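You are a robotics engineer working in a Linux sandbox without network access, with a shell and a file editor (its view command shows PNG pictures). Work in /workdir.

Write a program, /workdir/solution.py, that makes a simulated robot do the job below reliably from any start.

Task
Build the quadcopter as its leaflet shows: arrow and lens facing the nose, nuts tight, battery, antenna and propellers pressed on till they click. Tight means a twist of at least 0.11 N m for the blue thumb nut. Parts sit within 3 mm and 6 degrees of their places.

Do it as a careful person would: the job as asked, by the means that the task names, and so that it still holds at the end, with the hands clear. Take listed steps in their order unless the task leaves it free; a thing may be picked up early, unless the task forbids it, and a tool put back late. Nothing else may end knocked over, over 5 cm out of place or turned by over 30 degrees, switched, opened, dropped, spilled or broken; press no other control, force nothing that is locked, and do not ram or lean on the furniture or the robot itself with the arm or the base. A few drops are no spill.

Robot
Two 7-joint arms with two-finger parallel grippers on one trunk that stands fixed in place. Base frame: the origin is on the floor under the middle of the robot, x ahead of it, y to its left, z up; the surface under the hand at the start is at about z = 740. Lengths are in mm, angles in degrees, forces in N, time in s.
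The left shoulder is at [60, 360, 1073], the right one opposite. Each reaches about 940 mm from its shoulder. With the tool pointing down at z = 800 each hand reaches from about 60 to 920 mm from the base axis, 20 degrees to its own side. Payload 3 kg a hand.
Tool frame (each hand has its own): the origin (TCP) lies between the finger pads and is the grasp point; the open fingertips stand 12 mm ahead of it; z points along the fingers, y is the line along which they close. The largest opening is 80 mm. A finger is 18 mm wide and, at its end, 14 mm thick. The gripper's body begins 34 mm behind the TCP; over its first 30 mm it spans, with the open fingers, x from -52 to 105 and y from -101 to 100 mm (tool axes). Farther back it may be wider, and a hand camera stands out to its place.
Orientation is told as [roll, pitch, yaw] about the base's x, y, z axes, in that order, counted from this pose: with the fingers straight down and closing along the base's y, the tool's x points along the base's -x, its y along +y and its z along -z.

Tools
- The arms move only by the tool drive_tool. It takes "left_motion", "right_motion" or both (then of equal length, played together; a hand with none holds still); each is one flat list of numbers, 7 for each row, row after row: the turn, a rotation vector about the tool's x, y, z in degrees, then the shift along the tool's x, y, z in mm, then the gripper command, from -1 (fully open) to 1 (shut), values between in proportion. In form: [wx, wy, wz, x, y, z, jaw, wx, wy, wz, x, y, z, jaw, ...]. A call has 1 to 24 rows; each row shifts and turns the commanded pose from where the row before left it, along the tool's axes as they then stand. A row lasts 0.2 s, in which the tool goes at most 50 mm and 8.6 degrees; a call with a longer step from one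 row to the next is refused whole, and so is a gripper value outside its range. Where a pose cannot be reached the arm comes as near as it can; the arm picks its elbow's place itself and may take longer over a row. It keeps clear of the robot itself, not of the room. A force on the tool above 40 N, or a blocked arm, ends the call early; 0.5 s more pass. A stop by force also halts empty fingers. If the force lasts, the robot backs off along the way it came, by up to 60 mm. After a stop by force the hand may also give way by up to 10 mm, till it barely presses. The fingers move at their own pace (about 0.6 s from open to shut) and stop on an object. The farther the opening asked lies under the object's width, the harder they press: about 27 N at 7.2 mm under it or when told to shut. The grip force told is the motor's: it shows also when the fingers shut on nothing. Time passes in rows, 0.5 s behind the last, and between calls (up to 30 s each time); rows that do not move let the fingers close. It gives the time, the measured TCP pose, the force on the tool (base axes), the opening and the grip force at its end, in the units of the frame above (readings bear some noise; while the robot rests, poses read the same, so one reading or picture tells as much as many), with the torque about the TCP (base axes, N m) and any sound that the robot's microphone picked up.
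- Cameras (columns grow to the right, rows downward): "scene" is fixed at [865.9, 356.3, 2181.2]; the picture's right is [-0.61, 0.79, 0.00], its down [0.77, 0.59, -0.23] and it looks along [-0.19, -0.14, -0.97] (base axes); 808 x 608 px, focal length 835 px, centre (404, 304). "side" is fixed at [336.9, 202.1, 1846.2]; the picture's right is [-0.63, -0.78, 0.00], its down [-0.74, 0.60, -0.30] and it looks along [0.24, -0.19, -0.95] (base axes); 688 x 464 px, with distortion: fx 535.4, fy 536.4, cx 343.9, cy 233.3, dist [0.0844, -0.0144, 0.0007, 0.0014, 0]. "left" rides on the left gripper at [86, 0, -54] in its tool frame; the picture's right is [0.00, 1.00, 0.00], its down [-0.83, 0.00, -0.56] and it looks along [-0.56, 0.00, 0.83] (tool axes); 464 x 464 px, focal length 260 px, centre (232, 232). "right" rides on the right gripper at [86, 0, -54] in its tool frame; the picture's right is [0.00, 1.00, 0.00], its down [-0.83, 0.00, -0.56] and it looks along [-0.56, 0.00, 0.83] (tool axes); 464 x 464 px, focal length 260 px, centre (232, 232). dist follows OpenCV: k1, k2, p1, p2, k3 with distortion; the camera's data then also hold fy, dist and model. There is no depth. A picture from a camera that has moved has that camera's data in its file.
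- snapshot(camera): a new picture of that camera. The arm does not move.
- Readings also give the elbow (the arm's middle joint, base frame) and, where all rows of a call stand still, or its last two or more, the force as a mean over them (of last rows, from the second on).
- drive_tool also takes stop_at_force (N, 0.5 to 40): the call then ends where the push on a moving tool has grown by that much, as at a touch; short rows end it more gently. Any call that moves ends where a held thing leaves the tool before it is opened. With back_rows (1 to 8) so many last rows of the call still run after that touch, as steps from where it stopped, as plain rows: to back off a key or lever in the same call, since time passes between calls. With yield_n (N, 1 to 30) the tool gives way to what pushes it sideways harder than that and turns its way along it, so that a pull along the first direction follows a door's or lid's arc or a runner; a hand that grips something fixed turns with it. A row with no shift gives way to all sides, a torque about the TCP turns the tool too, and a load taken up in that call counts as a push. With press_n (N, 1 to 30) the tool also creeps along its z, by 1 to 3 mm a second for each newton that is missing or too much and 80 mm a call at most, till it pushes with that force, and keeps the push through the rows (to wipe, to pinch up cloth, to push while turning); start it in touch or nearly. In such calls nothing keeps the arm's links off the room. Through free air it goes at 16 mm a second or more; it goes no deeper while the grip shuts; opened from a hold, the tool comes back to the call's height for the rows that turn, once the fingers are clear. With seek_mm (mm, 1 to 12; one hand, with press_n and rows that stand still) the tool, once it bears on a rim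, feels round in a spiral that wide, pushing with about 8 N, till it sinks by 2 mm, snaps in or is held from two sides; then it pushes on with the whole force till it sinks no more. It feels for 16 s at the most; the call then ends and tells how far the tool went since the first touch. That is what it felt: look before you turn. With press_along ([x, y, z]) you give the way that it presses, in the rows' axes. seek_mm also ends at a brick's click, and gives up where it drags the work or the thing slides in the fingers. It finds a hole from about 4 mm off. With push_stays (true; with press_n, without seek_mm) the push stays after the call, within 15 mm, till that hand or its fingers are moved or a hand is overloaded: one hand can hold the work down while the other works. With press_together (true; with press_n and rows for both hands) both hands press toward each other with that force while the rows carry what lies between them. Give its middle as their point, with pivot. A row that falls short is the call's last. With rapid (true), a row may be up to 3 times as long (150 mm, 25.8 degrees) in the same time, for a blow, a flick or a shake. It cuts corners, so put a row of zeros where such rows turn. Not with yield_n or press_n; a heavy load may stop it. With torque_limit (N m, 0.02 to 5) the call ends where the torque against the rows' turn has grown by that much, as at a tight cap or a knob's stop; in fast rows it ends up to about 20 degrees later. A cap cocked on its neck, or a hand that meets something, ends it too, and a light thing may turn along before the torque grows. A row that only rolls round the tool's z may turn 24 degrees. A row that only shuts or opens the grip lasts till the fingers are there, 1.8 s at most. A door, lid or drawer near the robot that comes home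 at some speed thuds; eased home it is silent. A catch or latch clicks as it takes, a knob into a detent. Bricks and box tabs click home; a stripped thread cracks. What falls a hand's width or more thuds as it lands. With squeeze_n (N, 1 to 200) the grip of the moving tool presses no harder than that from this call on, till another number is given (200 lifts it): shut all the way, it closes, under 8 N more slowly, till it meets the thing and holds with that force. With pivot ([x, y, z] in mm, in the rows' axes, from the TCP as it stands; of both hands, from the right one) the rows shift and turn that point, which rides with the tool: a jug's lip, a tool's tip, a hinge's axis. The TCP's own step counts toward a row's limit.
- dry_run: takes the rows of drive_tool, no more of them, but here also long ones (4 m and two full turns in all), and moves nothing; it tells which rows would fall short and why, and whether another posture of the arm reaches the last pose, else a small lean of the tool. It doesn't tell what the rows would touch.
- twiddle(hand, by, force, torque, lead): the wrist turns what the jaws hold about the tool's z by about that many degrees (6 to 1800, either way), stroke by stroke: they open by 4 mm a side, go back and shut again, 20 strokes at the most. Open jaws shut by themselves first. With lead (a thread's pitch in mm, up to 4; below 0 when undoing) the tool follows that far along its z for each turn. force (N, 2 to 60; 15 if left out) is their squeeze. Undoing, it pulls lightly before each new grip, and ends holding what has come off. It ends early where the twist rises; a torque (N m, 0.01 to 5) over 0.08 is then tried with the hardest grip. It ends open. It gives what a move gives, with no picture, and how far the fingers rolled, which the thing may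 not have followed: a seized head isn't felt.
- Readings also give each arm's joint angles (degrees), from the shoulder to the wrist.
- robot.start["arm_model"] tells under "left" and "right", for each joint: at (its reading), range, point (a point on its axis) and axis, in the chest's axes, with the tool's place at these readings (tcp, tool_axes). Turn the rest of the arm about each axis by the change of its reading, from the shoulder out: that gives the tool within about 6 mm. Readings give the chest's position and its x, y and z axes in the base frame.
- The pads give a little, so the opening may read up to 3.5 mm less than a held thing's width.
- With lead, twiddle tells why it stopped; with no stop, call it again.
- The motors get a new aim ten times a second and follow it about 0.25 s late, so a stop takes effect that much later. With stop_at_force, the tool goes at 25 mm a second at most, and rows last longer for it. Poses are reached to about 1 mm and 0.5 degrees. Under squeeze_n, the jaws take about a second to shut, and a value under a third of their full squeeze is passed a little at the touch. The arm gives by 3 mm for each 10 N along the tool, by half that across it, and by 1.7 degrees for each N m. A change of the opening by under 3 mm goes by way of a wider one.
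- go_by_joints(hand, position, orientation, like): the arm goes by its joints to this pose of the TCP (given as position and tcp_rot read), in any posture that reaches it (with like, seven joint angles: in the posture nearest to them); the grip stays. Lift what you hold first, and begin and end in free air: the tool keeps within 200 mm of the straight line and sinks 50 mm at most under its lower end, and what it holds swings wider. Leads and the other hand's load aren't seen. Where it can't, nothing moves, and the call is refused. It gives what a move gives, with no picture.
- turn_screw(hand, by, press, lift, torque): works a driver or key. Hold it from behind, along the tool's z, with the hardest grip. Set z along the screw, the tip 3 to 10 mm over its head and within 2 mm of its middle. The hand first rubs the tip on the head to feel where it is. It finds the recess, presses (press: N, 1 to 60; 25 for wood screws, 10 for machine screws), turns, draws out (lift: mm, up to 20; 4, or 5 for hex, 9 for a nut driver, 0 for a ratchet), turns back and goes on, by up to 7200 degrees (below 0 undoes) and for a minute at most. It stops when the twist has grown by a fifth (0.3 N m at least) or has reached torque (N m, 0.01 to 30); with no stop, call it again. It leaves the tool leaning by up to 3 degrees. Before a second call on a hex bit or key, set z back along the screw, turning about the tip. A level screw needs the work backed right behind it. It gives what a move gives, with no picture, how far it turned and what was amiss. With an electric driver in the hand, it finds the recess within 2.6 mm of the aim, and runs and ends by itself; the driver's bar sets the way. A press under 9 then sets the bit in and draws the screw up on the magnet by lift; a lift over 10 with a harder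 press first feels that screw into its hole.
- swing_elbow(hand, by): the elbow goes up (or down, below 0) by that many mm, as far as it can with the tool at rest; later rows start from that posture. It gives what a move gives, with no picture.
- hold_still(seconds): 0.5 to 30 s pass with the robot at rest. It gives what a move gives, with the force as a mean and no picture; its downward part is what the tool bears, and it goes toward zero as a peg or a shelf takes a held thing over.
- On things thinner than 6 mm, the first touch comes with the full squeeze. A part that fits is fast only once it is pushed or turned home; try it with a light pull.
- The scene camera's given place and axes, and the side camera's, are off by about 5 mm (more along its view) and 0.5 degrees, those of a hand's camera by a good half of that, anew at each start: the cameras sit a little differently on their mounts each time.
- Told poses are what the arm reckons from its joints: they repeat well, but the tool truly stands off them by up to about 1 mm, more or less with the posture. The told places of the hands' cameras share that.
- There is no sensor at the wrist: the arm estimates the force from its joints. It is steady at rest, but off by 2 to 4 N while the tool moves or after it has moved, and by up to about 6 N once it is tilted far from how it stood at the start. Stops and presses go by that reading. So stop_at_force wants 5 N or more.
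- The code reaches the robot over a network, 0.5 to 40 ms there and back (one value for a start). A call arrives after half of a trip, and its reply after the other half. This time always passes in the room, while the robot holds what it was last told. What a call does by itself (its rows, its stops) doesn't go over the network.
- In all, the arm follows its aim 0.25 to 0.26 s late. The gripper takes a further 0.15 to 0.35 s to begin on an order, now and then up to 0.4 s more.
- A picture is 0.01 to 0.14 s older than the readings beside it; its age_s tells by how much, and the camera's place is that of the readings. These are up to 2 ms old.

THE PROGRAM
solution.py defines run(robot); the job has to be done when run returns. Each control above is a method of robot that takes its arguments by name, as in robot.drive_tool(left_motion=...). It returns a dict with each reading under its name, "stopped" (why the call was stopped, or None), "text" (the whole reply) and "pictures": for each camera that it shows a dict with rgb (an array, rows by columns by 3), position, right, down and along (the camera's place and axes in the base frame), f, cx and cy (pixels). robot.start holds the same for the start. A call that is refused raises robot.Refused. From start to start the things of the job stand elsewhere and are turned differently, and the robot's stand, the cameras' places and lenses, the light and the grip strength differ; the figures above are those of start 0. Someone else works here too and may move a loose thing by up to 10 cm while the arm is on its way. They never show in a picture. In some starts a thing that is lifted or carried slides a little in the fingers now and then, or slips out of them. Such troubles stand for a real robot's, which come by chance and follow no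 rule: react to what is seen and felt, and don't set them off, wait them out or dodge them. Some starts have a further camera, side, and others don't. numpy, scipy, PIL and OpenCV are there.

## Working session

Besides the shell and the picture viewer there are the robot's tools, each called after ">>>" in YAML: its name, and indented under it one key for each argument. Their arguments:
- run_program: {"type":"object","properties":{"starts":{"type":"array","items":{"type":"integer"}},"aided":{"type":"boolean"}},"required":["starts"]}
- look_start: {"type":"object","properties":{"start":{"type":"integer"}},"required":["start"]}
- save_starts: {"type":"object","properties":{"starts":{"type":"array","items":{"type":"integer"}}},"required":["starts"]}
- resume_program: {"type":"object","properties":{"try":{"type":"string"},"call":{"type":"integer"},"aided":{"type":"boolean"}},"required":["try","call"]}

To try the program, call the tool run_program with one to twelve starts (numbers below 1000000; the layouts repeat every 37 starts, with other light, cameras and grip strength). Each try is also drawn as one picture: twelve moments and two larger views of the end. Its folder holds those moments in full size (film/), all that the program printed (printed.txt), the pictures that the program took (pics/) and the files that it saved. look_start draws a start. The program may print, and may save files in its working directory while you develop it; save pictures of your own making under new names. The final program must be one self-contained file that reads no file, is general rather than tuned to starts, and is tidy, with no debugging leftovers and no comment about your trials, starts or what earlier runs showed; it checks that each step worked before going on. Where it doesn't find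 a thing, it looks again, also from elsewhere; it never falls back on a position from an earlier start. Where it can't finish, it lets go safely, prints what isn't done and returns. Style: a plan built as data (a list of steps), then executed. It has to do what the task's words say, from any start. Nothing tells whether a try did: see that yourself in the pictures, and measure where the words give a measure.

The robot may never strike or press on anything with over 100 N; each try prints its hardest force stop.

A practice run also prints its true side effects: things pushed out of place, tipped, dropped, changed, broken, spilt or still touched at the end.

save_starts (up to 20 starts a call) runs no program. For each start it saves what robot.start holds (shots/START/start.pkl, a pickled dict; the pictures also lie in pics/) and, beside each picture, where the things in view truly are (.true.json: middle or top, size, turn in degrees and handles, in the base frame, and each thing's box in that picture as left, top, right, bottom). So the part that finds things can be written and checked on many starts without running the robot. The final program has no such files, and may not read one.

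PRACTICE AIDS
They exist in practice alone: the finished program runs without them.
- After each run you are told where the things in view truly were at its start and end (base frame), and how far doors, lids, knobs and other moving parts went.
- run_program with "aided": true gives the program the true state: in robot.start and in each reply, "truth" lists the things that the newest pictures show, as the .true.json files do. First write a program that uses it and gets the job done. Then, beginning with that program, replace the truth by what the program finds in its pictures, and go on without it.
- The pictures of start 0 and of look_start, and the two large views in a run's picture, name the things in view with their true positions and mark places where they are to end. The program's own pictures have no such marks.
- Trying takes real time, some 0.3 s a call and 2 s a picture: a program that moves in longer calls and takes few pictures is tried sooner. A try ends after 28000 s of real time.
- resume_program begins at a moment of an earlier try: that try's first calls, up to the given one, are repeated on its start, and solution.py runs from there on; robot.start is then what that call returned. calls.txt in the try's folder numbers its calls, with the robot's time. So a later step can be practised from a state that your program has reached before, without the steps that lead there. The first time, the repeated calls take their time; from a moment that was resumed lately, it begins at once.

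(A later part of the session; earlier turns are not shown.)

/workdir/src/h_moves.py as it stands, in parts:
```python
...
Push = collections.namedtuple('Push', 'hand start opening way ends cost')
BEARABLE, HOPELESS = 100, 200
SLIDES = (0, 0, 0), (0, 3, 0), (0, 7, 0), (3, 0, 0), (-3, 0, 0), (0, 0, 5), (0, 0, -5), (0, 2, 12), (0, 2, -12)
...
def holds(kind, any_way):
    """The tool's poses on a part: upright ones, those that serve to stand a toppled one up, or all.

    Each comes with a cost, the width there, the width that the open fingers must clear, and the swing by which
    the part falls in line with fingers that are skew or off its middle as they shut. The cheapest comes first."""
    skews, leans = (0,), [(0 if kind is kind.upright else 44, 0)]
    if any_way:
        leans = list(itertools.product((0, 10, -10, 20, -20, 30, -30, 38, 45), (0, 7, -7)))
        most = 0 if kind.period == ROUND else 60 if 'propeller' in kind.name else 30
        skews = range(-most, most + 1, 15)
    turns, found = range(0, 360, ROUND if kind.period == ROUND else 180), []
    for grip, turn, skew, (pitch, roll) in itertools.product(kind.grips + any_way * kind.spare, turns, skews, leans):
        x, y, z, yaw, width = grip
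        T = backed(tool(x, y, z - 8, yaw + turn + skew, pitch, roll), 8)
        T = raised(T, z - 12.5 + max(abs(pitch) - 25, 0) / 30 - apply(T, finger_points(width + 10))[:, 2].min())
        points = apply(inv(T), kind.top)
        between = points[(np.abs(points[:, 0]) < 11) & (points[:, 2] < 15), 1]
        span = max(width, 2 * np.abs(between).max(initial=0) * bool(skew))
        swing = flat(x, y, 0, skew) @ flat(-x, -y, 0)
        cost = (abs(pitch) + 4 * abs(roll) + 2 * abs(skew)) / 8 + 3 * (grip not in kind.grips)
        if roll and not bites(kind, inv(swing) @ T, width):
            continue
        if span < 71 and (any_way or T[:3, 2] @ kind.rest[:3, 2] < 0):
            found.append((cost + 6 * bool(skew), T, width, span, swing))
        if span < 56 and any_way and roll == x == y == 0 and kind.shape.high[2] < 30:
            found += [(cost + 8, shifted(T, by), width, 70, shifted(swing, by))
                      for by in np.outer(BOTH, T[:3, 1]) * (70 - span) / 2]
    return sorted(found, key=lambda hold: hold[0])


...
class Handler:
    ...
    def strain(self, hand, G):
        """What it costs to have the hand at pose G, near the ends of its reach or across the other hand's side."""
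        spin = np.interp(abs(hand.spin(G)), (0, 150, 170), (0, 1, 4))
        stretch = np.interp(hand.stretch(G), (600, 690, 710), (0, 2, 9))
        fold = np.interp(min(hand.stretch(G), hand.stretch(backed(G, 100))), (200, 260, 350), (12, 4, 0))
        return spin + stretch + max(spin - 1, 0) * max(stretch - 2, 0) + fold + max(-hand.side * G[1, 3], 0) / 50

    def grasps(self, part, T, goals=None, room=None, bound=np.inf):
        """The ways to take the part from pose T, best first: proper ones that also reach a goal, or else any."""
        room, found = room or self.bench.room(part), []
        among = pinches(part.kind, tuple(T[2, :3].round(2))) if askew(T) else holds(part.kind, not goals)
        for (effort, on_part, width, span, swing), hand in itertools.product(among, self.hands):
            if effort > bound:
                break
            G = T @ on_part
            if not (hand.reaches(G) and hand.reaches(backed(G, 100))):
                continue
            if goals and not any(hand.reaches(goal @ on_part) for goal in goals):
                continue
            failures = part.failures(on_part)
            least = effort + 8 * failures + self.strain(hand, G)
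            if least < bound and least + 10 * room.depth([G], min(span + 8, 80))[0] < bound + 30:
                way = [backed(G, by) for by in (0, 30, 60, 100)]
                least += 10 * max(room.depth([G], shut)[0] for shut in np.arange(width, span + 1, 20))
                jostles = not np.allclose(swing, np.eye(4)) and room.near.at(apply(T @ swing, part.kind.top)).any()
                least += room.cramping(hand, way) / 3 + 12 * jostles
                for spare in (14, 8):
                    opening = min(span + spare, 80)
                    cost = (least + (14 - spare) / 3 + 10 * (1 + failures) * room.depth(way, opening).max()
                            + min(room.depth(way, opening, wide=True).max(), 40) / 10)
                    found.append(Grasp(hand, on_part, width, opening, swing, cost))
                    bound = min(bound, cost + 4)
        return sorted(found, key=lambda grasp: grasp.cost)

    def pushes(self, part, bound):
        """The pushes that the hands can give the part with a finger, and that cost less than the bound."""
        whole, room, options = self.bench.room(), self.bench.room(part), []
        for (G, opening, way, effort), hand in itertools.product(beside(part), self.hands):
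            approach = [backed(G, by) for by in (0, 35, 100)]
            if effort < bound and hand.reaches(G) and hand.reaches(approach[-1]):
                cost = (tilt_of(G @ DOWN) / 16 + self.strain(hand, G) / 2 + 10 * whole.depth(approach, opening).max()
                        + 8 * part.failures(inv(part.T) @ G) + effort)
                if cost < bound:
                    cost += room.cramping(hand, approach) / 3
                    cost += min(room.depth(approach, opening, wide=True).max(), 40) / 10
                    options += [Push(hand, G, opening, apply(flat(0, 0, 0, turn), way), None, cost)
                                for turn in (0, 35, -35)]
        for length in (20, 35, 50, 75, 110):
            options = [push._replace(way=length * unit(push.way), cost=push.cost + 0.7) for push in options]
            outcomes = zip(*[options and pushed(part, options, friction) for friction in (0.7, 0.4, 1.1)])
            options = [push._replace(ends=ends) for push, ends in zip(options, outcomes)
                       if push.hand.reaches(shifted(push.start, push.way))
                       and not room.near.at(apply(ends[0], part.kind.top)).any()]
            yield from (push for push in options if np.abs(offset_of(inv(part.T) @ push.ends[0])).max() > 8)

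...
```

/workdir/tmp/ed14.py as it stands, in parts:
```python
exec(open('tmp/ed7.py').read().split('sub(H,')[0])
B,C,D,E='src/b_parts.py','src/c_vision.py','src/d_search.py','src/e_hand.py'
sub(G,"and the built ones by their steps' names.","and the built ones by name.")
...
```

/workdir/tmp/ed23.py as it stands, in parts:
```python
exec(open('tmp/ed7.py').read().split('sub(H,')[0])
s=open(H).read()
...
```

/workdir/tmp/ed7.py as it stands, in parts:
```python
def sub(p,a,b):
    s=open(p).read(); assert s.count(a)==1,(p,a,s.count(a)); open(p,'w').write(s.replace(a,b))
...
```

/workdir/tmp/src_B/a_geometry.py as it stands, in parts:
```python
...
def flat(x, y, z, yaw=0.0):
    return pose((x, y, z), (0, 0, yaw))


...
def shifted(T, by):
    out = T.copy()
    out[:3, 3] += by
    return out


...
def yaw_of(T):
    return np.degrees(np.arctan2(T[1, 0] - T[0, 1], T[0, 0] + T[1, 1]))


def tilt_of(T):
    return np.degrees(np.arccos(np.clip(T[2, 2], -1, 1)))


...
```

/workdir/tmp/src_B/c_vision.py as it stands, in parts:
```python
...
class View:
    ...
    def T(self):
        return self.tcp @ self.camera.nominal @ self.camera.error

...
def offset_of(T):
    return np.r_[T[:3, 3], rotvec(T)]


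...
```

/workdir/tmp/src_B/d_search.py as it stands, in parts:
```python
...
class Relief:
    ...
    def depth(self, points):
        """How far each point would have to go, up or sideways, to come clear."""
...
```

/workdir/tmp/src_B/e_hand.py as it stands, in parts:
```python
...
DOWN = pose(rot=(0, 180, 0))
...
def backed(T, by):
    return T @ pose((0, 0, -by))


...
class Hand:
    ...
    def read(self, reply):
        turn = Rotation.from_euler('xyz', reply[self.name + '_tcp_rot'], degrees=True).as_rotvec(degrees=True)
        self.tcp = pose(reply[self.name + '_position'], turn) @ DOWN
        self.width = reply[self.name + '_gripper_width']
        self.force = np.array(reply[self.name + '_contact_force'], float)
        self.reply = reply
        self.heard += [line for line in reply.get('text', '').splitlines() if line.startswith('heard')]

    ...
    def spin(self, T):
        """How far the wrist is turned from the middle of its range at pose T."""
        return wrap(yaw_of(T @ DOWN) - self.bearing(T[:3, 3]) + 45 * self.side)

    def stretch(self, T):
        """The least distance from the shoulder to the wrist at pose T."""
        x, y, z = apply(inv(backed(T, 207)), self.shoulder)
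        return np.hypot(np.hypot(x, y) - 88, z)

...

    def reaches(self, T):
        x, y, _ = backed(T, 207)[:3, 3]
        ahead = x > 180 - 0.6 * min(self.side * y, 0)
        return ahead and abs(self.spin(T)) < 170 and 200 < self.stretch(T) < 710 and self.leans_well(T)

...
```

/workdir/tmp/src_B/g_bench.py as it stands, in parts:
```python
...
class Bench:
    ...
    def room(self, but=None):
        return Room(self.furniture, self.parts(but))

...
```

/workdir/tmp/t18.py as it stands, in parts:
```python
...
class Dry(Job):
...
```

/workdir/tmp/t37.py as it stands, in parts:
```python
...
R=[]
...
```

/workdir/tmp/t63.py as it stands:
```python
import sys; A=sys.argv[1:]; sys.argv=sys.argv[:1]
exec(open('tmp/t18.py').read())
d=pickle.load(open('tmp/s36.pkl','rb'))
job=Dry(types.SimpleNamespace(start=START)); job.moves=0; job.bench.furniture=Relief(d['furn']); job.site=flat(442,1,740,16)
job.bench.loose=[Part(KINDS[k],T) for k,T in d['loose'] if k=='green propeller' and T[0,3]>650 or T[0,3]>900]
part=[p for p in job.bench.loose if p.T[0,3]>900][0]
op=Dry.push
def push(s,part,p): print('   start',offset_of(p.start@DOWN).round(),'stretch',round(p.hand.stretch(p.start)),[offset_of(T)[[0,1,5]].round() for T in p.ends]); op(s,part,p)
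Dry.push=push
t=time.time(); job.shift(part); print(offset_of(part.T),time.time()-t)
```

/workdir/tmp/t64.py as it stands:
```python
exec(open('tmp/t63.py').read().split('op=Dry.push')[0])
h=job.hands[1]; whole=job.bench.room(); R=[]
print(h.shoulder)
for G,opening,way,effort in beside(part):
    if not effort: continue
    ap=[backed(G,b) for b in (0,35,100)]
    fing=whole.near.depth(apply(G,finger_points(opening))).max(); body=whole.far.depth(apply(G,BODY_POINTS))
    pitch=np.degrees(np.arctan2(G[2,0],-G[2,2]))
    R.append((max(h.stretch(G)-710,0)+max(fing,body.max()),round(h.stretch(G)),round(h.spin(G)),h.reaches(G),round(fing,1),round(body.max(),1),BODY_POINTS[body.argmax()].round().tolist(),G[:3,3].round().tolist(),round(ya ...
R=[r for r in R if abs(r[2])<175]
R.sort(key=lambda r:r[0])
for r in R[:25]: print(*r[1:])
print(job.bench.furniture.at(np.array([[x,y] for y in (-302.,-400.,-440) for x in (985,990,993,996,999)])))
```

```bash
cd /workdir && ls runs | tail -22; ls runs/045_start36 | head; ls runs/045_start36/pics | head -20; grep -n -i "propeller" src/b_parts.py src/f_kit.py; time python tmp/t64.py
```

```text
041_start6
042_start15
042_start17
042_start19
042_start20
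042_start22
042_start23
043_start58
043_start61
044_start26
044_start27
044_start28
044_start29
044_start30
044_start31
045_start32
045_start33
045_start34
045_start35
045_start36
045_start68
046_start36
calls.txt
film
film.png
pics
printed.txt
solution.py
000_left.json
000_left.png
000_right.json
000_right.png
000_scene.json
000_scene.png
000_side.json
000_side.png
003_left.json
003_left.png
004_right.json
004_right.png
006_left.json
006_left.png
007_right.json
007_right.png
010_left.json
010_left.png
011_right.json
011_right.png
src/b_parts.py:86:def propeller_solids(colour, twist):
src/f_kit.py:39:PROPELLER_GRIPS, PROPELLER_PLAY = ([(0, 0, 13.8, 0, 15.8)], []), (0.2, 0.2, 0.3, 0.7, 0.7, 15)
src/f_kit.py:51:    Kind('orange propeller', 2, propeller_solids(ORANGE, 1), 180, *PROPELLER_GRIPS, 9, play=PROPELLER_PLAY),
src/f_kit.py:52:    Kind('green propeller', 2, propeller_solids(MINT, -1), 180, *PROPELLER_GRIPS, 9, play=PROPELLER_PLAY),
src/f_kit.py:80:    *[Step('click', f'{corner} propeller', f'{blade} propeller', f'{corner} arm', flat(MOTOR, 0, 32, 90))
[  59.9 -359.8 1073.1]
721 106 False 0.0 3.2 [20.0, -101.0, -35.0] [946.0, -373.0, 755.0] 150 50 80 [3.2, 10.5, 29.4] 0
721 108 False 0.0 3.2 [20.0, -101.0, -35.0] [947.0, -399.0, 755.0] 150 50 80 [3.2, 0.0, 0.0] 0
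718 115 False 0.0 6.3 [-32.0, -103.0, -100.0] [947.0, -355.0, 755.0] 160 50 80 [6.3, 16.8, 16.8] 0
722 125 False 0.0 3.2 [110.0, -13.0, -51.0] [952.0, -352.0, 755.0] 170 50 80 [3.2, 3.2, 0.0] 0
722 107 False 3.2 3.2 [20.0, -101.0, -35.0] [948.0, -387.0, 755.0] 150 50 80 [3.2, 0.0, 6.3] 0
723 116 False 0.0 3.2 [110.0, -13.0, -51.0] [952.0, -370.0, 755.0] 160 50 80 [3.2, 0.0, 10.5] 0
723 107 False 0.0 6.3 [20.0, -101.0, -35.0] [946.0, -398.0, 755.0] 150 45 80 [6.3, 0.0, 0.0] 0
723 106 False 0.0 6.3 [20.0, -101.0, -35.0] [946.0, -373.0, 755.0] 150 45 80 [6.3, 6.3, 16.8] 0
719 105 False 0.0 10.5 [-32.0, -103.0, -100.0] [941.0, -358.0, 755.0] 150 45 80 [10.5, 29.4, 29.4] 0
720 98 False 0.0 10.5 [20.0, -101.0, -35.0] [938.0, -399.0, 755.0] 140 50 80 [10.5, 0.0, 16.3] 0
720 115 False 0.0 10.5 [110.0, -13.0, -51.0] [947.0, -355.0, 755.0] 160 45 80 [10.5, 16.8, 10.5] 0
721 124 False 0.0 10.5 [110.0, -13.0, -51.0] [950.0, -338.0, 755.0] 170 45 80 [10.5, 16.8, 16.8] 0
721 124 False 0.0 10.5 [-32.0, -103.0, -62.0] [951.0, -338.0, 755.0] 170 50 80 [10.5, 16.8, 16.8] 0
726 117 False 0.0 6.3 [110.0, -13.0, -51.0] [954.0, -397.0, 755.0] 160 50 80 [6.3, 0.0, 0.0] 0
726 117 False 0.0 6.3 [110.0, -13.0, -51.0] [955.0, -384.0, 755.0] 160 50 80 [6.3, 0.0, 0.0] 0
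722 95 False 0.0 10.5 [20.0, -101.0, -35.0] [938.0, -363.0, 755.0] 140 50 80 [10.5, 29.4, 74.8] 0
717 105 False 0.0 16.8 [-32.0, -103.0, -100.0] [941.0, -358.0, 755.0] 150 50 80 [16.8, 29.4, 30.1] 0
724 107 False 0.0 10.5 [110.0, -13.0, -51.0] [947.0, -386.0, 755.0] 150 45 80 [10.5, 0.0, 3.2] 0
735 -65 False 0.0 0.0 [-20.0, -101.0, -35.0] [947.0, -355.0, 756.0] -20 -30 80 [0.0, 6.3, 10.5] 0
736 -56 False 0.0 0.0 [-20.0, -101.0, -35.0] [951.0, -352.0, 756.0] -10 -30 80 [0.0, 0.0, 0.0] 0
728 125 False 0.0 10.5 [110.0, -13.0, -51.0] [958.0, -367.0, 755.0] 170 50 80 [10.5, 0.0, 0.0] 0
722 97 False 0.0 16.8 [20.0, -101.0, -35.0] [938.0, -398.0, 755.0] 140 45 80 [16.8, 0.0, 16.8] 0
722 124 False 0.0 16.8 [110.0, -13.0, -51.0] [951.0, -352.0, 755.0] 170 45 80 [16.8, 3.2, 0.0] 0
729 134 False 0.0 10.5 [110.0, -13.0, -51.0] [958.0, -349.0, 755.0] 180 50 80 [10.5, 0.0, 0.0] 0
729 133 False 0.0 10.5 [110.0, -13.0, -51.0] [959.0, -335.0, 755.0] 180 50 80 [10.5, 3.2, 0.0] 0
[  0.   0.  20. 320. 320.   0.   0.  20. 320. 320.   0.  20.  20. 320. 320.]
real	1m31.584s
user	1m31.848s
sys	0m0.152s
```

View /workdir/runs/045_start36/film.png

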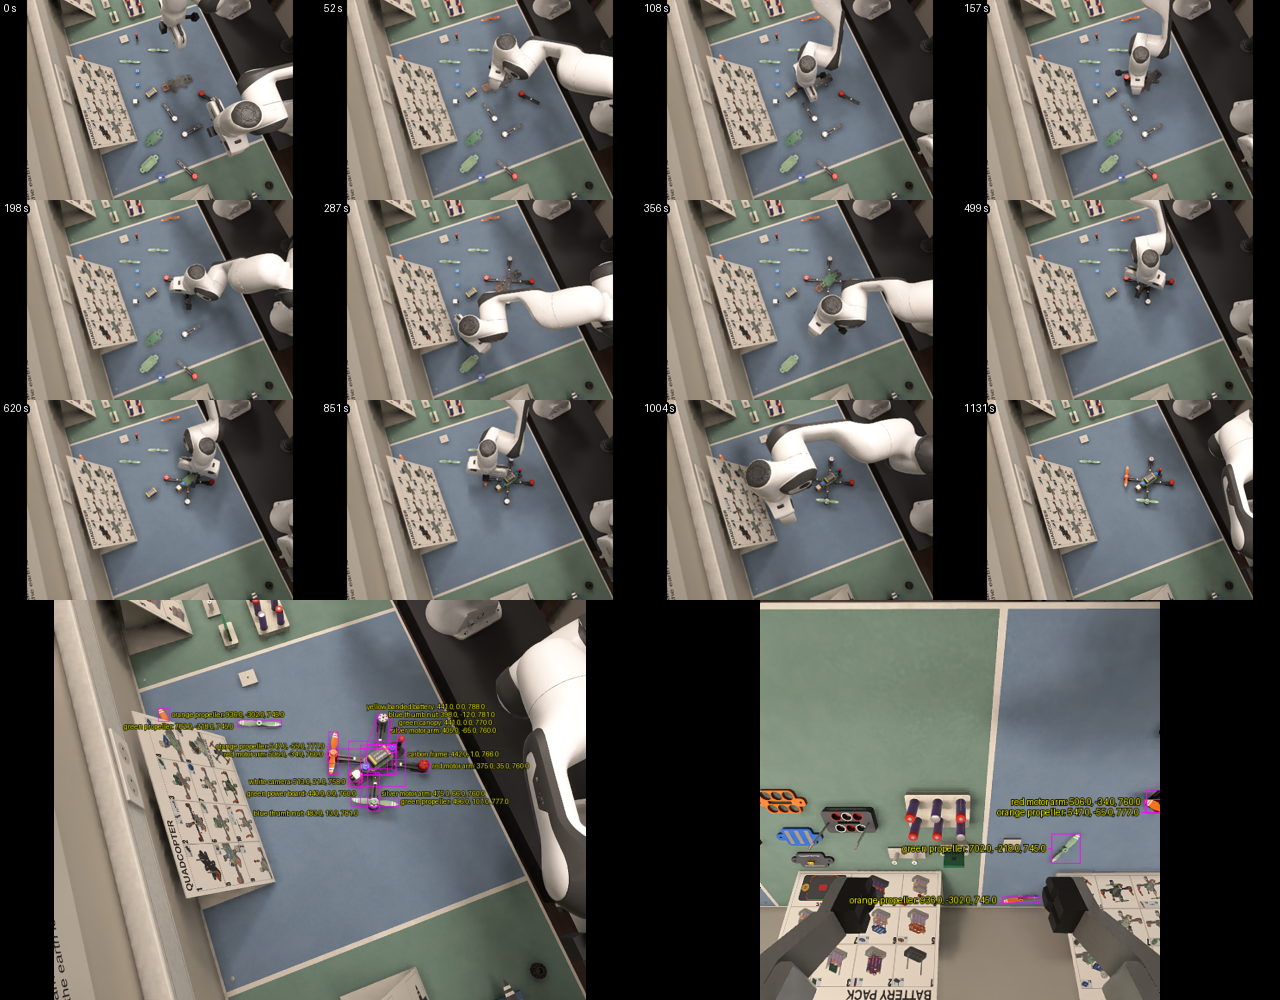

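```bash
cd /workdir && sed -n 80,109p src/b_parts.py; sed -n 20,60p src/f_kit.py; cat tmp/t65.py; cat tmp/t18.py | head -70; nproc
```

```text
def antenna_solids():
    return [lathe(GOLD, [(6.3, 0), (6.3, 12)]), lathe(BLACK, [(5.9, 12), (5.9, 23.7), (2.5, 26.4)]),
            lathe(BLACK, [(2.5, 26.4), (2.5, 43.7)], n=12),
            lathe(RED, [(6.2, 43.7), (7.85, 45.3), (7.85, 54.5), (4.9, 57.5)])]


def propeller_solids(colour, twist):
    stations = (6.5, 18, 29, 41, 51, 57, 59.5)
    stripes = (43.2, 46.7, 49.9, 53.4)

    def section(x):
        width = np.interp(x, stations, (4.1, 6.5, 8.05, 7.2, 5.4, 3.1, 1.5))
        rise = np.interp(x, stations, (2.4, 2.9, 2.5, 1.7, 1.15, 0.7, 0.5))
        return [(x, s * width, 5.2 + twist * s * rise + t) for s in BOTH for t in (-0.5, 0.5)]
    out = [lathe(colour, [(7.9, 0), (7.9, 9.2)]), decal(HOLE, circle(2.5), 9.2)]
    cuts = sorted(stations + stripes)
    for a, b in zip(cuts, cuts[1:]):
        shade = WHITE if np.searchsorted(stripes, (a + b) / 2) % 2 else colour
        out += [(np.array(section(a) + section(b)) * (s, s, 1), shade) for s in BOTH]
    return out


def finger_solids():
    """The finger on the tool's +y side, with its face at y = 0, drawn a little fat."""
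    def block(colour, *levels):
        return solid(colour, *[(rect(lx, y1 - y0, 0, 0, (y0 + y1) / 2), z) for lx, y0, y1, z in levels])
    return [block((24, 24, 24), (18, -1, 9, -6), (18, -1, 9, 9), (11, -1, 9, 13)),
            block((120, 122, 122), (18, 8, 15, -6), (18, 8, 15, 9), (11, 8, 15, 13)),
            block((120, 122, 122), (19, 7, 16, -5), (21, 14, 26, -22)),
            block((120, 122, 122), (22, 8, 26, -20), (22, 8, 26, -38))]
        self.upright, self.rest, self.toppled = self, np.eye(4), []

    def may_lie(self, rest, grips, spare):
        """Adds a kind for such a part that has toppled into the pose `rest`; its grips serve to stand it up."""
        kind = Kind(self.name, 0, [(apply(rest, points), colour) for points, colour in self.solids], 360, grips, spare)
        kind.upright, kind.rest = self, rest
        self.toppled.append(kind)

    def fit(self, T, views, slack, *more, **options):
        return fit(self.shape, T, views, (*slack[:5], 0.01 if self.period == ROUND else slack[5]), *more, **options)


def all_round(x, z, width):
    return [(x, 0, z, yaw, width) for yaw in range(0, 180, 30)]


ROUND = 20
ARM_GRIPS = [(-5, 0, 14.3, 0, 14.5)], [(-48, 0, 14.3, 0, 16), (-28, 0, 14.3, 0, 16), *all_round(MOTOR, 26, 28)]
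ARM_HOLES, ARM_PLAY = [(22 - ARM, 0), (46 - ARM, 0)], (0.3, 0.25, 0.2, 0.4, 0.3, 1.3)
PROPELLER_GRIPS, PROPELLER_PLAY = ([(0, 0, 13.8, 0, 15.8)], []), (0.2, 0.2, 0.3, 0.7, 0.7, 15)
STUDS = [(STUD, 0), (-STUD, 0)]
KINDS = {kind.name: kind for kind in (
    Kind('frame', 1, frame_solids(), 360, [(POCKET, 0, 17.5, 0, 28.5)],
         all_round(STUD, 30, 5) + all_round(-STUD, 30, 5)),
    Kind('red arm', 2, arm_solids(RED), 360, *ARM_GRIPS, 8, ARM_HOLES, ARM_PLAY),
    Kind('silver arm', 2, arm_solids(SILVER), 360, *ARM_GRIPS, 8, ARM_HOLES, ARM_PLAY),
    Kind('canopy', 1, canopy_solids(), 180, [(0, 0, 14.5, 0, 44)],
         [(46, 0, 14.5, 0, 26), (-46, 0, 14.5, 0, 26), (0, 0, 28, 90, 65)], 32, STUDS),
    Kind('power board', 1, board_solids(), 180, [(0, 0, 14, 0, 52.8)],
         [(42, 0, 14, 0, 24.8), (-42, 0, 14, 0, 24.8), (0, 12, 21.5, 90, 27.2), (0, -12, 21.5, 90, 27.2)], 40, STUDS),
    Kind('battery', 1, battery_solids(), 180, [(0, 0, 19.5, 0, 30)], [(0, 0, 16, 90, 58)], 5, rect(58, 30)),
    Kind('orange propeller', 2, propeller_solids(ORANGE, 1), 180, *PROPELLER_GRIPS, 9, play=PROPELLER_PLAY),
    Kind('green propeller', 2, propeller_solids(MINT, -1), 180, *PROPELLER_GRIPS, 9, play=PROPELLER_PLAY),
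    Kind('flight controller', 1, controller_solids(), 360, [(0, 0, 14, 0, 34.3)], [(0, 0, 14, 90, 34.3)], 9,
         rect(24, 24)),
    Kind('antenna', 1, antenna_solids(), ROUND, [(0, 0, 25, 0, 11.8)], [(0, 0, 48, 0, 15.7)], 8.5,
         play=(0.2, 0.2, 0.3, 1, 1, 0.01)),
    Kind('nut', 2, nut_solids(), ROUND, [(0, 0, 18.5, 0, 18.3)], [(0, 0, 14, 0, 18.3)], 17,
         play=(0.15, 0.15, 1.5, 0.3, 0.3, 0.01)),
    Kind('camera', 1, camera_solids(), 360, [(0, 0, 23, 0, 21.7)], [(3.7, 0, 24, 90, 29)], 8.5, rect(22, 22),
         (0.35, 0.35, 0.4, 1, 1, 1.5)))}
exec(open('tmp/t63.py').read().split('op=Dry.push')[0])
room=job.bench.room(part); T0=part.T
def best(T):
    g=job.grasps(part,T,room=room); return (round(g[0].cost),round(yaw_of(T@g[0].on_part@DOWN)),round(tilt_of(T@g[0].on_part@DOWN))) if g else None
for dx,dy in ((0,0),(0,-20),(0,-40),(0,-70),(-20,0),(-20,-20),(-40,0)):
    print(dx,dy,[(yaw,best(flat(939+dx,-302+dy,740,yaw))) for yaw in range(0,180,20)])
for yaw in [int(a) for a in A]:
    part.T=flat(939,-302,740,yaw); t=time.time(); ps=list(job.pushes(part,100))
    ends={}
    for p in sorted(ps,key=lambda p:p.cost):
        depth = room.depth([shifted(p.start, share * p.way) for share in (0, 0.3, 0.65, 1)], p.opening)
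        if depth.max()<depth[0]+0.5: ends.setdefault(tuple(np.rint(np.r_[p.ends[0][:2, 3] / 20, yaw_of(p.ends[0]) % 180 / 15]).astype(int).tolist()),round(p.cost))
    print(yaw,len(ps),{(k[0]*20,k[1]*20,k[2]*15):v for k,v in ends.items()},time.time()-t)
exec(open('tmp/lib.py').read())
import sys,types,os
START=pickle.load(open('tmp/worlds/1.pkl','rb'))[2]
def world(s):
    if os.path.exists(f'tmp/worlds/{s}.pkl'): F,L,_=pickle.load(open(f'tmp/worlds/{s}.pkl','rb'))
    else: F,L=pickle.load(open(f'tmp/world{s}.pkl','rb')); L=[(k,False,T) for k,T in L]
    job=Job(types.SimpleNamespace(start=START)); job.bench.furniture=Relief(F); job.bench.loose=[Part(KINDS[k].toppled[0] if t else KINDS[k],T) for k,t,T in L]
    return job
class Dry(Job):
    "plays the plan without a robot"
    def take(s,part,g):
        h=g.hand; G=part.T@g.on_part; part.T=part.T@g.swing; h.held,h.in_hand,h.grip_width=part,inv(G)@part.T,g.width; h.tcp=G
        h.grip_outline=types.SimpleNamespace(refer_to=lambda T:0)
        d=s.bench.room(part).depth([G,backed(G,40),backed(G,100)],g.opening).max()
        if g.cost>12.5 or d>0: print('    take',part.kind.name,part.T[:2,3].round(),h.name,'cost %.1f depth %.1f stretch %d'%(g.cost,d,h.stretch(G)),'lean %d skew %d open %d'%(tilt_of(G@DOWN),yaw_of(g.swing),g.opening),g.swing[:2,3].round(),round(h.spin(G)))
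    def push(s,part,p):
        print('    push',part.kind.name,part.T[:2,3].round(),'cost %.0f lean %d open %d'%(p.cost,tilt_of(p.start@DOWN),p.opening),p.way.round(),offset_of(inv(part.T)@p.ends[0]).round()); part.T=p.ends[0]
    def set_down(s,h,T):
        G=T@inv(h.in_hand); d=s.bench.room(h.held).depth([G],h.grip_width+9).max(); s.moves+=1
        if d>0 or not h.reaches(G) or tilt_of(G@DOWN)>40: print('    down',h.held.kind.name,T[:2,3].round(),'depth %.1f'%d,h.reaches(G),'lean %d'%tilt_of(G@DOWN),G[:3,2])
        h.held.T=T; h.held=None
    def put(s,step):
        kind, base = KINDS[step.kind], s.bench.built[step.base]; part=s.loose_part(kind, base.T @ step.seat)
        if part.kind is not kind: s.stand_up(s.fetch(part)[0])
        s.make_room(part, base.T @ step.seat); h,i=s.fetch(part,[base.T @ step.seat @ t for t in kind.twins])
        part.T=base.T@step.seat@kind.twins[i]; d=s.bench.room(part).depth([part.T@inv(h.in_hand)],h.grip_width+9).max()
        if d>0.5: print('    put',step.name,'depth %.1f'%d)
        h.held=None; s.bench.loose.remove(part); s.bench.built[step.name]=part
for s in sys.argv[1:]:
    job=world(s); job.__class__=Dry; job.moves=0; t=time.time(); print(s,len(job.bench.loose))
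    for step in PLAN:
        try:
            if step.action=='lay_out': job.lay_out(step)
            elif step.base: job.put(step)
        except Setback as e: print('    SETBACK',step.name,e); break
    print('    site',job.site[:2,3],'moves',job.moves,'cpu %.0f'%(time.time()-t),flush=True)
2
```

```bash
cd /workdir && cp -r src tmp/src_B2 && cat > tmp/ed24.py <<'EOF'
exec(open('tmp/ed7.py').read().split('sub(H,')[0])
sub('src/f_kit.py',"""PROPELLER_GRIPS, PROPELLER_PLAY = ([(0, 0, 13.8, 0, 15.8)], []), (0.2, 0.2, 0.3, 0.7, 0.7, 15)
""","""PROPELLER_GRIPS = [(0, 0, 13.8, 0, 15.8)], [(41, 0, 13.8, 0, 14.4), (-41, 0, 13.8, 0, 14.4)]
PROPELLER_PLAY = 0.2, 0.2, 0.3, 0.7, 0.7, 15
""")
sub(H,"""    skews, leans = (0,), [(0 if kind is kind.upright else 44, 0)]
""","""    skews, leans, slender = (0,), [(0 if kind is kind.upright else 44, 0)], 'propeller' in kind.name
""")
sub(H,"60 if 'propeller' in kind.name else 30","60 if slender else 30")
sub(H,"+ 3 * (grip not in kind.grips)","+ (30 if slender else 3) * (grip not in kind.grips)")
sub('src/e_hand.py',"def reaches(self, T):","def reaches(self, T, most=710):")
sub('src/e_hand.py',"self.stretch(T) < 710","self.stretch(T) < most")
sub(H,"if not (hand.reaches(G) and hand.reaches(backed(G, 100))):","if not (hand.reaches(G, FULL_STRETCH) and hand.reaches(backed(G, 100))):")
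sub(H,"(600, 690, 710), (0, 2, 9))","(600, 690, 710, FULL_STRETCH), (0, 2, 9, 30))")
sub(H,"BEARABLE, HOPELESS = 100, 200","BEARABLE, HOPELESS, FULL_STRETCH = 100, 200, 716")
EOF
python tmp/ed24.py && cat > tmp/t66.py <<'EOF'
exec(open('tmp/t63.py').read().split('op=Dry.push')[0])
t=time.time()
for g in job.grasps(part,part.T)[:8]:
    G=part.T@g.on_part; print(round(g.cost),offset_of(G@DOWN).round(),'stretch',round(g.hand.stretch(G)),'spin',round(g.hand.spin(G)),'open',g.opening,'skew',yaw_of(g.swing),g.on_part[:3,3].round(),job.bench.room(part).depth([backed(G,b) for b in (0,30,60,100)],g.opening))
print(time.time()-t)
EOF
(timeout 200 python tmp/t66.py > tmp/o1.txt 2>&1 &) ; timeout 200 python tmp/t63.py; cat tmp/o1.txt
```

```text
   start [ 895. -390.  755.  -49.   13.  143.] stretch 679 [array([ 940., -301.,  132.]), array([ 940., -301.,  132.]), array([ 940., -299.,  132.])]
    push orange propeller [ 939. -302.] cost 452 lean 37 open 80 [32. 15.  0.] [ 1. -2.  0.  0.  0. 29.]
3620 [ 933. -301.  757.  -65.    0.  154.] stretch 706 spin 117 open 67.67150415534402 skew 59.99999999999999 [ 2.  5. 17.] [178.29 127.57  62.27   8.24]
3622 [ 933. -301.  757.  -65.    0.  154.] stretch 706 spin 117 open 61.67150415534402 skew 59.99999999999999 [ 2.  5. 17.] [178.29 127.57  62.27   8.24]
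3641 [ 934. -302.  757.  -55.   -2.  157.] stretch 710 spin 117 open 70.10003380432158 skew 59.99999999999999 [ 2.  5. 17.] [179.26 129.6   78.73  17.75]
3643 [ 934. -302.  757.  -55.   -2.  157.] stretch 710 spin 117 open 64.10003380432158 skew 59.99999999999999 [ 2.  5. 17.] [179.26 129.6   78.73  17.75]
3647 [ 926. -314.  755.  -49.   14.  141.] stretch 714 spin 100 open 80 skew 45.00000000000001 [-9. 15. 15.] [179.67 177.47 140.49  82.11]
3649 [ 926. -314.  755.  -49.   14.  141.] stretch 714 spin 100 open 78 skew 45.00000000000001 [-9. 15. 15.] [179.67 177.47 140.49  82.11]
3721 [ 925. -314.  755.  -57.   16.  138.] stretch 708 spin 100 open 80 skew 45.00000000000001 [-8. 16. 15.] [184.13 181.34 137.5   68.49]
3723 [ 925. -314.  755.  -57.   16.  138.] stretch 708 spin 100 open 78 skew 45.00000000000001 [-8. 16. 15.] [184.13 181.34 137.5   68.49]
0.4266645908355713
Traceback (most recent call last):
  File "/workdir/tmp/t63.py", line 10, in <module>
    t=time.time(); job.shift(part); print(offset_of(part.T),time.time()-t)
                   ~~~~~~~~~^^^^^^
  File "/workdir/src/h_moves.py", line 617, in shift
    self.seek_loose(self.nearest_hand(part.T), part)
    ~~~~~~~~~~~~~~~^^^^^^^^^^^^^^^^^^^^^^^^^^^^^^^^^
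  File "/workdir/src/h_moves.py", line 326, in seek_loose
    for views in self.views_of(hand, part.T[:3, 3]):
                 ~~~~~~~~~~~~~^^^^^^^^^^^^^^^^^^^^^
  File "/workdir/src/h_moves.py", line 318, in views_of
    self.travel(hand, self.lookout(hand, point, height, turn))
    ~~~~~~~~~~~^^^^^^^^^^^^^^^^^^^^^^^^^^^^^^^^^^^^^^^^^^^^^^^
  File "/workdir/src/h_moves.py", line 168, in travel
    self.park(other)
    ~~~~~~~~~^^^^^^^
  File "/workdir/src/h_moves.py", line 173, in park
    self.follow(hand, hand.parking, 160)
    ~~~~~~~~~~~^^^^^^^^^^^^^^^^^^^^^^^^^
  File "/workdir/src/h_moves.py", line 181, in follow
    done = hand.go(*corners, still=2, **({'stop_at_force': 10} if risky else {}))
  File "/workdir/src/e_hand.py", line 122, in go
    return self.drive(poses + poses[-1:] * still, **options)
           ~~~~~~~~~~^^^^^^^^^^^^^^^^^^^^^^^^^^^^^^^^^^^^^^^
  File "/workdir/src/e_hand.py", line 105, in drive
    self.read(self.robot.drive_tool(**{self.name + '_motion': self.rows(batch)}, **options))
              ^^^^^^^^^^^^^^^^^^^^^
AttributeError: 'types.SimpleNamespace' object has no attribute 'drive_tool'
```

```bash
cd /workdir && cat > tmp/t66.py <<'EOF'
exec(open('tmp/t63.py').read().split('op=Dry.push')[0])
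h=job.hands[1]; room=job.bench.room(part); print(offset_of(part.T))
for yaw in (103,132,150,170,75,50):
  T=flat(939,-302,740,yaw); R=[]
  for effort,on,width,span,swing in holds(part.kind,True):
    if effort<29: continue
    G=T@on
    if abs(h.spin(G))>170 or h.stretch(G)>735: continue
    d=room.depth([backed(G,b) for b in (0,30,100)],min(span+8,80))
    R.append((max(h.stretch(G)-712,0)+d.max(),round(effort),round(h.stretch(G)),round(h.spin(G)),G[:3,3].round().tolist(),round(yaw_of(G@DOWN)),round(tilt_of(G@DOWN)),round(yaw_of(swing)),round(span),d.round(1).tolist(),h.reaches(G,716),h.reaches(backed(G,100))))
  R.sort(key=lambda r:r[0]); print(yaw,len(R))
  for r in R[:5]: print('  ',*r[1:])
print(sorted({(round(e[4][0,0],2),round(e[3]),) for e in holds(part.kind,True) if e[0]>29}))
EOF
timeout 200 python tmp/t66.py
```

```text
[ 939.02 -302.1   740.      0.      0.    103.1 ]
103 14
   53 724 102 [943.0, -339.0, 755.0] 148 45 45 43 [29.4, 94.6, 92.2] False True
   52 730 102 [944.0, -339.0, 755.0] 148 38 45 43 [29.4, 95.0, 87.3] False True
   30 706 117 [933.0, -301.0, 757.0] 166 45 60 54 [178.3, 127.6, 6.3] True True
   29 710 117 [934.0, -302.0, 757.0] 165 39 60 56 [179.3, 129.6, 17.7] True True
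   57 705 111 [924.0, -260.0, 755.0] 163 45 60 48 [195.1, 142.2, 29.4] True True
132 34
   30 708 146 [934.0, -304.0, 757.0] -165 45 60 54 [29.4, 10.5, 0.0] True True
   29 713 146 [934.0, -304.0, 757.0] -166 39 60 56 [29.4, 10.5, 0.0] True True
   53 731 130 [961.0, -332.0, 755.0] 177 45 45 43 [29.4, 10.5, 6.3] False True
   49 734 115 [961.0, -331.0, 755.0] 162 45 30 30 [29.4, 57.3, 53.9] False True
   57 683 141 [906.0, -273.0, 755.0] -168 45 60 48 [88.3, 32.5, 0.0] True True
150 44
   30 718 164 [935.0, -306.0, 757.0] -147 45 60 54 [3.2, 0.0, 3.2] False True
   30 707 158 [934.0, -304.0, 757.0] -153 45 60 54 [16.8, 10.5, 0.0] True True
   29 712 159 [934.0, -304.0, 757.0] -152 39 60 57 [29.4, 16.8, 0.0] True True
   57 679 160 [899.0, -284.0, 755.0] -150 45 60 48 [29.4, 0.0, 0.0] True True
   56 684 160 [899.0, -284.0, 755.0] -150 38 60 52 [29.4, 0.0, 0.0] True True
170 54
   55 705 1 [896.0, -298.0, 755.0] 50 30 60 60 [0.0, 0.0, 0.0] True True
   54 720 1 [897.0, -297.0, 755.0] 50 20 60 57 [0.0, 0.0, 0.0] False True
   53 676 166 [894.0, -298.0, 755.0] -145 45 45 35 [6.3, 3.2, 10.5] True True
   52 682 166 [895.0, -298.0, 755.0] -145 38 45 37 [12.1, 0.0, 6.3] True True
   51 692 166 [895.0, -297.0, 755.0] -145 30 45 41 [16.8, 0.0, 0.0] True True
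75 17
   55 711 -31 [925.0, -343.0, 755.0] 15 30 -60 41 [0.0, 0.0, 0.0] True True
   56 701 149 [924.0, -343.0, 755.0] -165 38 -60 38 [0.0, 0.0, 0.0] True True
   57 696 149 [923.0, -343.0, 755.0] -165 45 -60 38 [0.0, 0.0, 0.0] True True
   53 701 164 [923.0, -344.0, 755.0] -150 45 -45 28 [6.3, 0.0, 0.0] True True
   51 718 -16 [925.0, -344.0, 755.0] 30 30 -45 30 [0.0, 0.0, 0.6] False True
50 31
   47 697 -27 [909.0, -335.0, 755.0] 20 30 -30 24 [0.0, 0.0, 0.0] True True
   47 697 153 [909.0, -335.0, 755.0] -160 30 -30 24 [0.0, 0.0, 0.0] True True
   48 687 153 [908.0, -335.0, 755.0] -160 38 -30 22 [0.0, 0.0, 0.0] True True
   49 682 153 [907.0, -335.0, 755.0] -160 45 -30 21 [0.0, 0.0, 0.0] True True
   52 684 138 [908.0, -334.0, 755.0] -175 38 -45 28 [0.0, 0.0, 0.0] True True
[(np.float64(0.5), 38), (np.float64(0.5), 41), (np.float64(0.5), 48), (np.float64(0.5), 52), (np.float64(0.5), 53), (np.float64(0.5), 54), (np.float64(0.5), 55), (np.float64(0.5), 56), (np.float64(0.5), 57), (np.float64(0.5), 60), (np.float64(0.5), 66), (np.float64(0.5), 68), (np.float64(0.71), 28), (np.float64(0.71), 30), (np.float64(0.71), 35), (np.float64(0.71), 37), (np.float64(0.71), 39), (np.float64(0.71), 41), (np.float64(0.71), 43), (np.float64(0.87), 21), (np.float64(0.87), 22), (np.float64(0.87), 24), (np.float64(0.87), 27), (np.float64(0.87), 28), (np.float64(0.87), 29), (np.float64(0.87), 30), (np.float64(0.97), 18), (np.float64(0.97), 19), (np.float64(0.97), 20), (np.float64(0.97), 21), (np.float64(0.97), 22), (np.float64(0.97), 23), (np.float64(1.0), 14)]
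```

```bash
cd /workdir && cat > tmp/ed25.py <<'EOF'
exec(open('tmp/ed7.py').read().split('sub(H,')[0])
sub(H,"if effort < bound and hand.reaches(G) and","if effort < bound and hand.reaches(G, FULL_STRETCH) and")
sub(H,"if push.hand.reaches(shifted(push.start, push.way))","if push.hand.reaches(shifted(push.start, push.way), FULL_STRETCH)")
EOF
python tmp/ed25.py; cat > tmp/t67.py <<'EOF'
exec(open('tmp/t63.py').read().split('op=Dry.push')[0])
room=job.bench.room(part); T0=part.T
def best(T):
    g=job.grasps(part,T,room=room); return (round(g[0].cost),round(yaw_of(T@g[0].on_part@DOWN)),round(tilt_of(T@g[0].on_part@DOWN))) if g else None
if A[0]=='103': print([(yaw,best(flat(939,-302,740,yaw))) for yaw in range(0,180,10)])
for yaw in [int(a) for a in A]:
    part.T=flat(939,-302,740,yaw); t=time.time(); ps=list(job.pushes(part,100))
    ends={}
    for p in sorted(ps,key=lambda p:p.cost):
        depth = room.depth([shifted(p.start, share * p.way) for share in (0, 0.3, 0.65, 1)], p.opening)
        if depth.max()<depth[0]+0.5: ends.setdefault(tuple(np.rint(np.r_[p.ends[0][:2, 3] / 10, yaw_of(p.ends[0]) % 180 / 10]).astype(int).tolist()),round(p.cost))
    print(yaw,len(ps),{(k[0]*10,k[1]*10,k[2]*10):v for k,v in ends.items()},time.time()-t)
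EOF
(timeout 200 python tmp/t67.py 132 145 > tmp/o1.txt 2>&1 &) ; timeout 200 python tmp/t67.py 103 155; sleep 3; cat tmp/o1.txt; sed -n 1,110p src/g_bench.py
```

```text
[(0, (95, 45, 30)), (10, (59, 40, 30)), (20, (49, 35, 30)), (30, (39, 30, 30)), (40, (60, 25, 30)), (50, (64, -160, 38)), (60, (68, -165, 38)), (70, (73, -170, 45)), (80, (97, 20, 30)), (90, (179, -150, 45)), (100, (3705, 162, 39)), (110, (3017, 172, 39)), (120, (643, -177, 45)), (130, (638, 175, 45)), (140, (274, -157, 45)), (150, (255, -180, 45)), (160, (172, -170, 45)), (170, (75, 50, 30))]
103 466 {(940, -300, 120): 4, (940, -300, 110): 4, (940, -290, 110): 5, (940, -300, 90): 5, (940, -300, 130): 5, (940, -300, 140): 5, (940, -290, 120): 6, (930, -290, 120): 6, (940, -290, 140): 6, (930, -280, 120): 6, (940, -280, 120): 7, (930, -270, 130): 7, (940, -290, 100): 7, (940, -290, 90): 8, (940, -280, 90): 11, (950, -310, 110): 35, (950, -300, 110): 36, (950, -310, 80): 39, (940, -280, 140): 45, (940, -310, 130): 73, (940, -290, 80): 85, (940, -290, 70): 86, (940, -290, 50): 87} 4.984400987625122
155 371 {(940, -300, 140): 4, (940, -290, 140): 5, (940, -280, 120): 9} 3.6492650508880615
132 455 {(940, -300, 120): 4, (940, -300, 110): 4, (950, -310, 120): 5, (940, -300, 130): 5, (940, -290, 120): 5, (950, -310, 130): 5, (940, -300, 100): 5, (940, -300, 140): 5, (940, -310, 100): 5, (940, -290, 100): 7, (940, -290, 130): 7, (950, -290, 100): 7, (950, -320, 110): 9, (940, -290, 140): 9, (940, -280, 140): 10, (950, -320, 120): 70, (940, -290, 110): 75} 4.544900178909302
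145 387 {(940, -300, 140): 3, (940, -300, 130): 4, (950, -310, 120): 5, (940, -290, 130): 5, (940, -300, 120): 5, (940, -300, 100): 6, (940, -280, 110): 6, (950, -310, 100): 6} 4.800597429275513


# ---------------------------------------------------------------- what is known of the bench

ON_TABLE = (6, 6, 0.3, 0.3, 0.3, 15)
TABLE_TOP = (230, -660), (1040, 660)
RIVALS = {'red': 'white', 'white': 'red', 'orange': 'mint', 'mint': 'orange'}


def relief_of(parts):
    relief = Relief()
    for part in parts:
        relief.add(apply(part.T, part.kind.top))
    return relief


class Room:
    """Tells how deep a hand, and what it holds, would come into a relief."""

    def __init__(self, furniture, parts):
        loose = relief_of(parts)
        self.near, self.far, self.wide = (Relief(np.maximum(furniture.grown(a).heights, loose.grown(b).heights))
                                          for a, b in ((5, 2.5), (10, 5), (25, 12)))
        self.far.heights += 3
        self.wide.heights += 12 * (self.wide.heights > 0)

    def depth(self, poses, opening, load=np.zeros((0, 3)), wide=False):
        """For each pose; `load` are points in the tool's axes. With `wide`, a good way round things is asked for."""
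        poses = np.array(poses)
        turns, places = poses[:, :3, :3].transpose(0, 2, 1), poses[:, None, :3, 3]
        pieces = (np.vstack([finger_points(opening), load]), self.near), (BODY_POINTS, self.far)
        return np.max([(self.wide if wide else relief).depth(points @ turns + places).max(1)
                       for points, relief in pieces], 0)

    def cramping(self, hand, poses):
        """About how deep the hand's forearm would come into things at these poses."""
        return min(self.far.depth(hand.forearm(np.array(poses))).max(), 80)


class Bench:
    """The furniture, the loose parts, those missed where they seemed to lie, and the built ones by name."""

    def __init__(self):
        self.furniture, self.loose, self.missed, self.built = Relief(), [], [], {}

    def parts(self, but=None):
        return [part for part in (*self.loose, *self.built.values()) if part is not but]

    def room(self, but=None):
        return Room(self.furniture, self.parts(but))

    def around(self, part):
        return [other.thing for other in self.parts(part)
                if np.linalg.norm((other.T - part.T)[:2, 3]) < other.kind.radius + part.kind.radius + 30]

    def drone(self):
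        """The built parts as one."""
        T = self.built['frame'].T
        return Part(merged(self.built.values(), T), T)

    def move_drone(self, T):
        change = T @ inv(self.built['frame'].T)
        for part in self.built.values():
            part.T = change @ part.T


def mosaic_round(views, T, reach=125):
    return Mosaic(views, T[:2, 3] - reach, T[:2, 3] + reach)


def best_views(views, point, count=4):
    """The nearest views that show the point, from places well apart."""
    chosen = []
    for view in sorted(views, key=lambda view: np.linalg.norm(view.eye - point)):
        apart = len(views) <= count or all(np.linalg.norm(view.eye - other.eye) > 60 for other in chosen)
        if apart and view.clear(point[None])[0] > 0.5:
            chosen.append(view)
    return chosen[:count]


def miscoloured(kind, T, views):
    """Whether the views show a motor or a propeller at pose T in the colour of the other sort."""
    def excess(name, points):
        return np.mean([sample(tints(view)[RIVALS[name]] - tints(view)[name], view.project(points)) for view in views])
    return kind.count == 2 and any(excess(name, apply(T, kind.pattern[name])) > 0.2
                                   for name in RIVALS.keys() & kind.pattern.keys())


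def search(kind, mosaic, taken=(), count=1, least=0.36, missed=()):
    """Up to `count` parts of this kind, upright or toppled, that the mosaic's views show apart from the taken parts.

    Places count less at which such parts have been `missed` before."""
    occupied, kept = relief_of(taken), []
    turns = {'camera': range(0, 360, 45), 'flight controller': range(0, 360, 90)}.get(kind.name, (0,))
    extra = 30 if kind.name == 'camera' else 8

    def free(form, T):
        return (occupied.at(apply(T, form.top)) > 0).mean() < 0.3

    def refined(form, T, agreement, spread):
        views = best_views(mosaic.views, T[:3, 3])
        reach = max(3, 4 / views[0].pixel_size(T[:3, 3]))
        fits = [fit(form.shape, T @ flat(x, y, 0, turn), views, ON_TABLE, (), (reach, reach / 1.5, 2, 1.5), 150)
                for x in spread for y in spread for turn in turns]
        T, support = max(fits, key=lambda result: result[1])
        doubt = sum(part.kind is form and np.linalg.norm((part.T - T)[:2, 3]) < 20 for part in missed)
        return support * agreement ** 0.5 - 0.1 * doubt, form, levelled(T)

    def keep(found, least):
        note('search', kind.name, least, [(round(score, 2), form is kind, T[:2, 3].round()) for score, form, T in sorted(found, key=lambda r: -r[0])[:count + 1]])
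```

```bash
cd /workdir && (timeout 100 python tmp/t67.py 90 80 > tmp/o1.txt 2>&1 &) ; timeout 200 python tmp/t63.py 2>&1 | head -12; cat tmp/o1.txt
```

```text
   start [ 933. -333.  755.   58.   16. -140.] stretch 710 [array([ 937., -285.,   49.]), array([ 937., -289.,   46.]), array([ 936., -285.,   49.])]
    push orange propeller [ 939. -302.] cost 150 lean 44 open 80 [-68.  32.   0.] [ 17.  -1.   0.   0.   0. -54.]
   start [ 887. -311.  756.   16.  -27.   59.] stretch 707 [array([ 914., -304.,   21.]), array([ 914., -304.,   21.]), array([ 914., -304.,   21.])]
    push orange propeller [ 937. -285.] cost 32 lean 30 open 80 [-50.  -4.   0.] [-29.   5.   0.   0.   0. -28.]
    take orange propeller [ 924. -329.] right cost 19.9 depth 0.0 stretch 692 lean 44 skew 0 open 80 [ -0. -27.] 154
    down orange propeller [ 620. -120.] depth 0.0 True lean 44 [ 0.61  0.35 -0.71]
[ 620. -120.  740.    0.    0.   30.] 31.37191653251648
90 696 {(940, -300, 100): 4, (940, -290, 100): 4, (940, -290, 90): 4, (940, -290, 130): 4, (940, -300, 120): 4, (940, -300, 110): 4, (940, -280, 110): 5, (940, -300, 130): 5, (940, -290, 110): 5, (950, -300, 110): 5, (950, -300, 80): 5, (940, -310, 110): 6, (940, -310, 120): 6, (940, -300, 140): 6, (940, -290, 80): 7, (940, -320, 100): 7, (940, -280, 80): 8, (940, -280, 100): 8, (940, -280, 70): 8, (940, -270, 60): 9, (940, -300, 80): 16, (940, -290, 70): 17, (940, -290, 50): 17, (940, -300, 70): 22, (940, -300, 40): 23, (940, -300, 60): 30, (940, -300, 50): 33, (930, -300, 30): 34, (940, -310, 50): 34, (940, -280, 60): 44, (930, -310, 50): 65, (930, -310, 30): 65, (930, -300, 10): 66, (920, -310, 180): 66, (950, -310, 100): 70} 6.285680532455444
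80 1080 {(940, -300, 90): 4, (940, -290, 80): 4, (940, -290, 90): 4, (940, -290, 70): 4, (940, -300, 100): 4, (940, -290, 100): 4, (940, -300, 110): 4, (950, -280, 80): 4, (950, -280, 70): 4, (940, -310, 100): 5, (940, -290, 120): 5, (940, -280, 70): 5, (950, -300, 100): 5, (950, -300, 70): 5, (940, -280, 100): 5, (940, -310, 110): 5, (940, -310, 120): 5, (940, -300, 130): 6, (940, -300, 120): 6, (940, -280, 60): 6, (940, -280, 110): 6, (940, -320, 90): 6, (940, -290, 60): 7, (940, -320, 100): 7, (940, -300, 60): 7, (940, -300, 70): 8, (950, -310, 110): 9, (940, -280, 80): 11, (940, -300, 50): 21, (940, -300, 40): 22, (930, -310, 40): 23, (920, -320, 30): 24, (930, -320, 30): 24, (930, -310, 30): 30, (920, -310, 10): 31, (930, -300, 40): 33, (930, -310, 50): 33, (950, -310, 100): 38, (940, -290, 50): 53, (940, -300, 30): 58, (930, -300, 30): 60, (910, -320, 20): 62, (900, -330, 10): 62, (930, -310, 20): 64, (940, -310, 90): 73, (940, -310, 40): 87, (920, -320, 20): 95, (910, -320, 10): 95} 5.978787899017334
```

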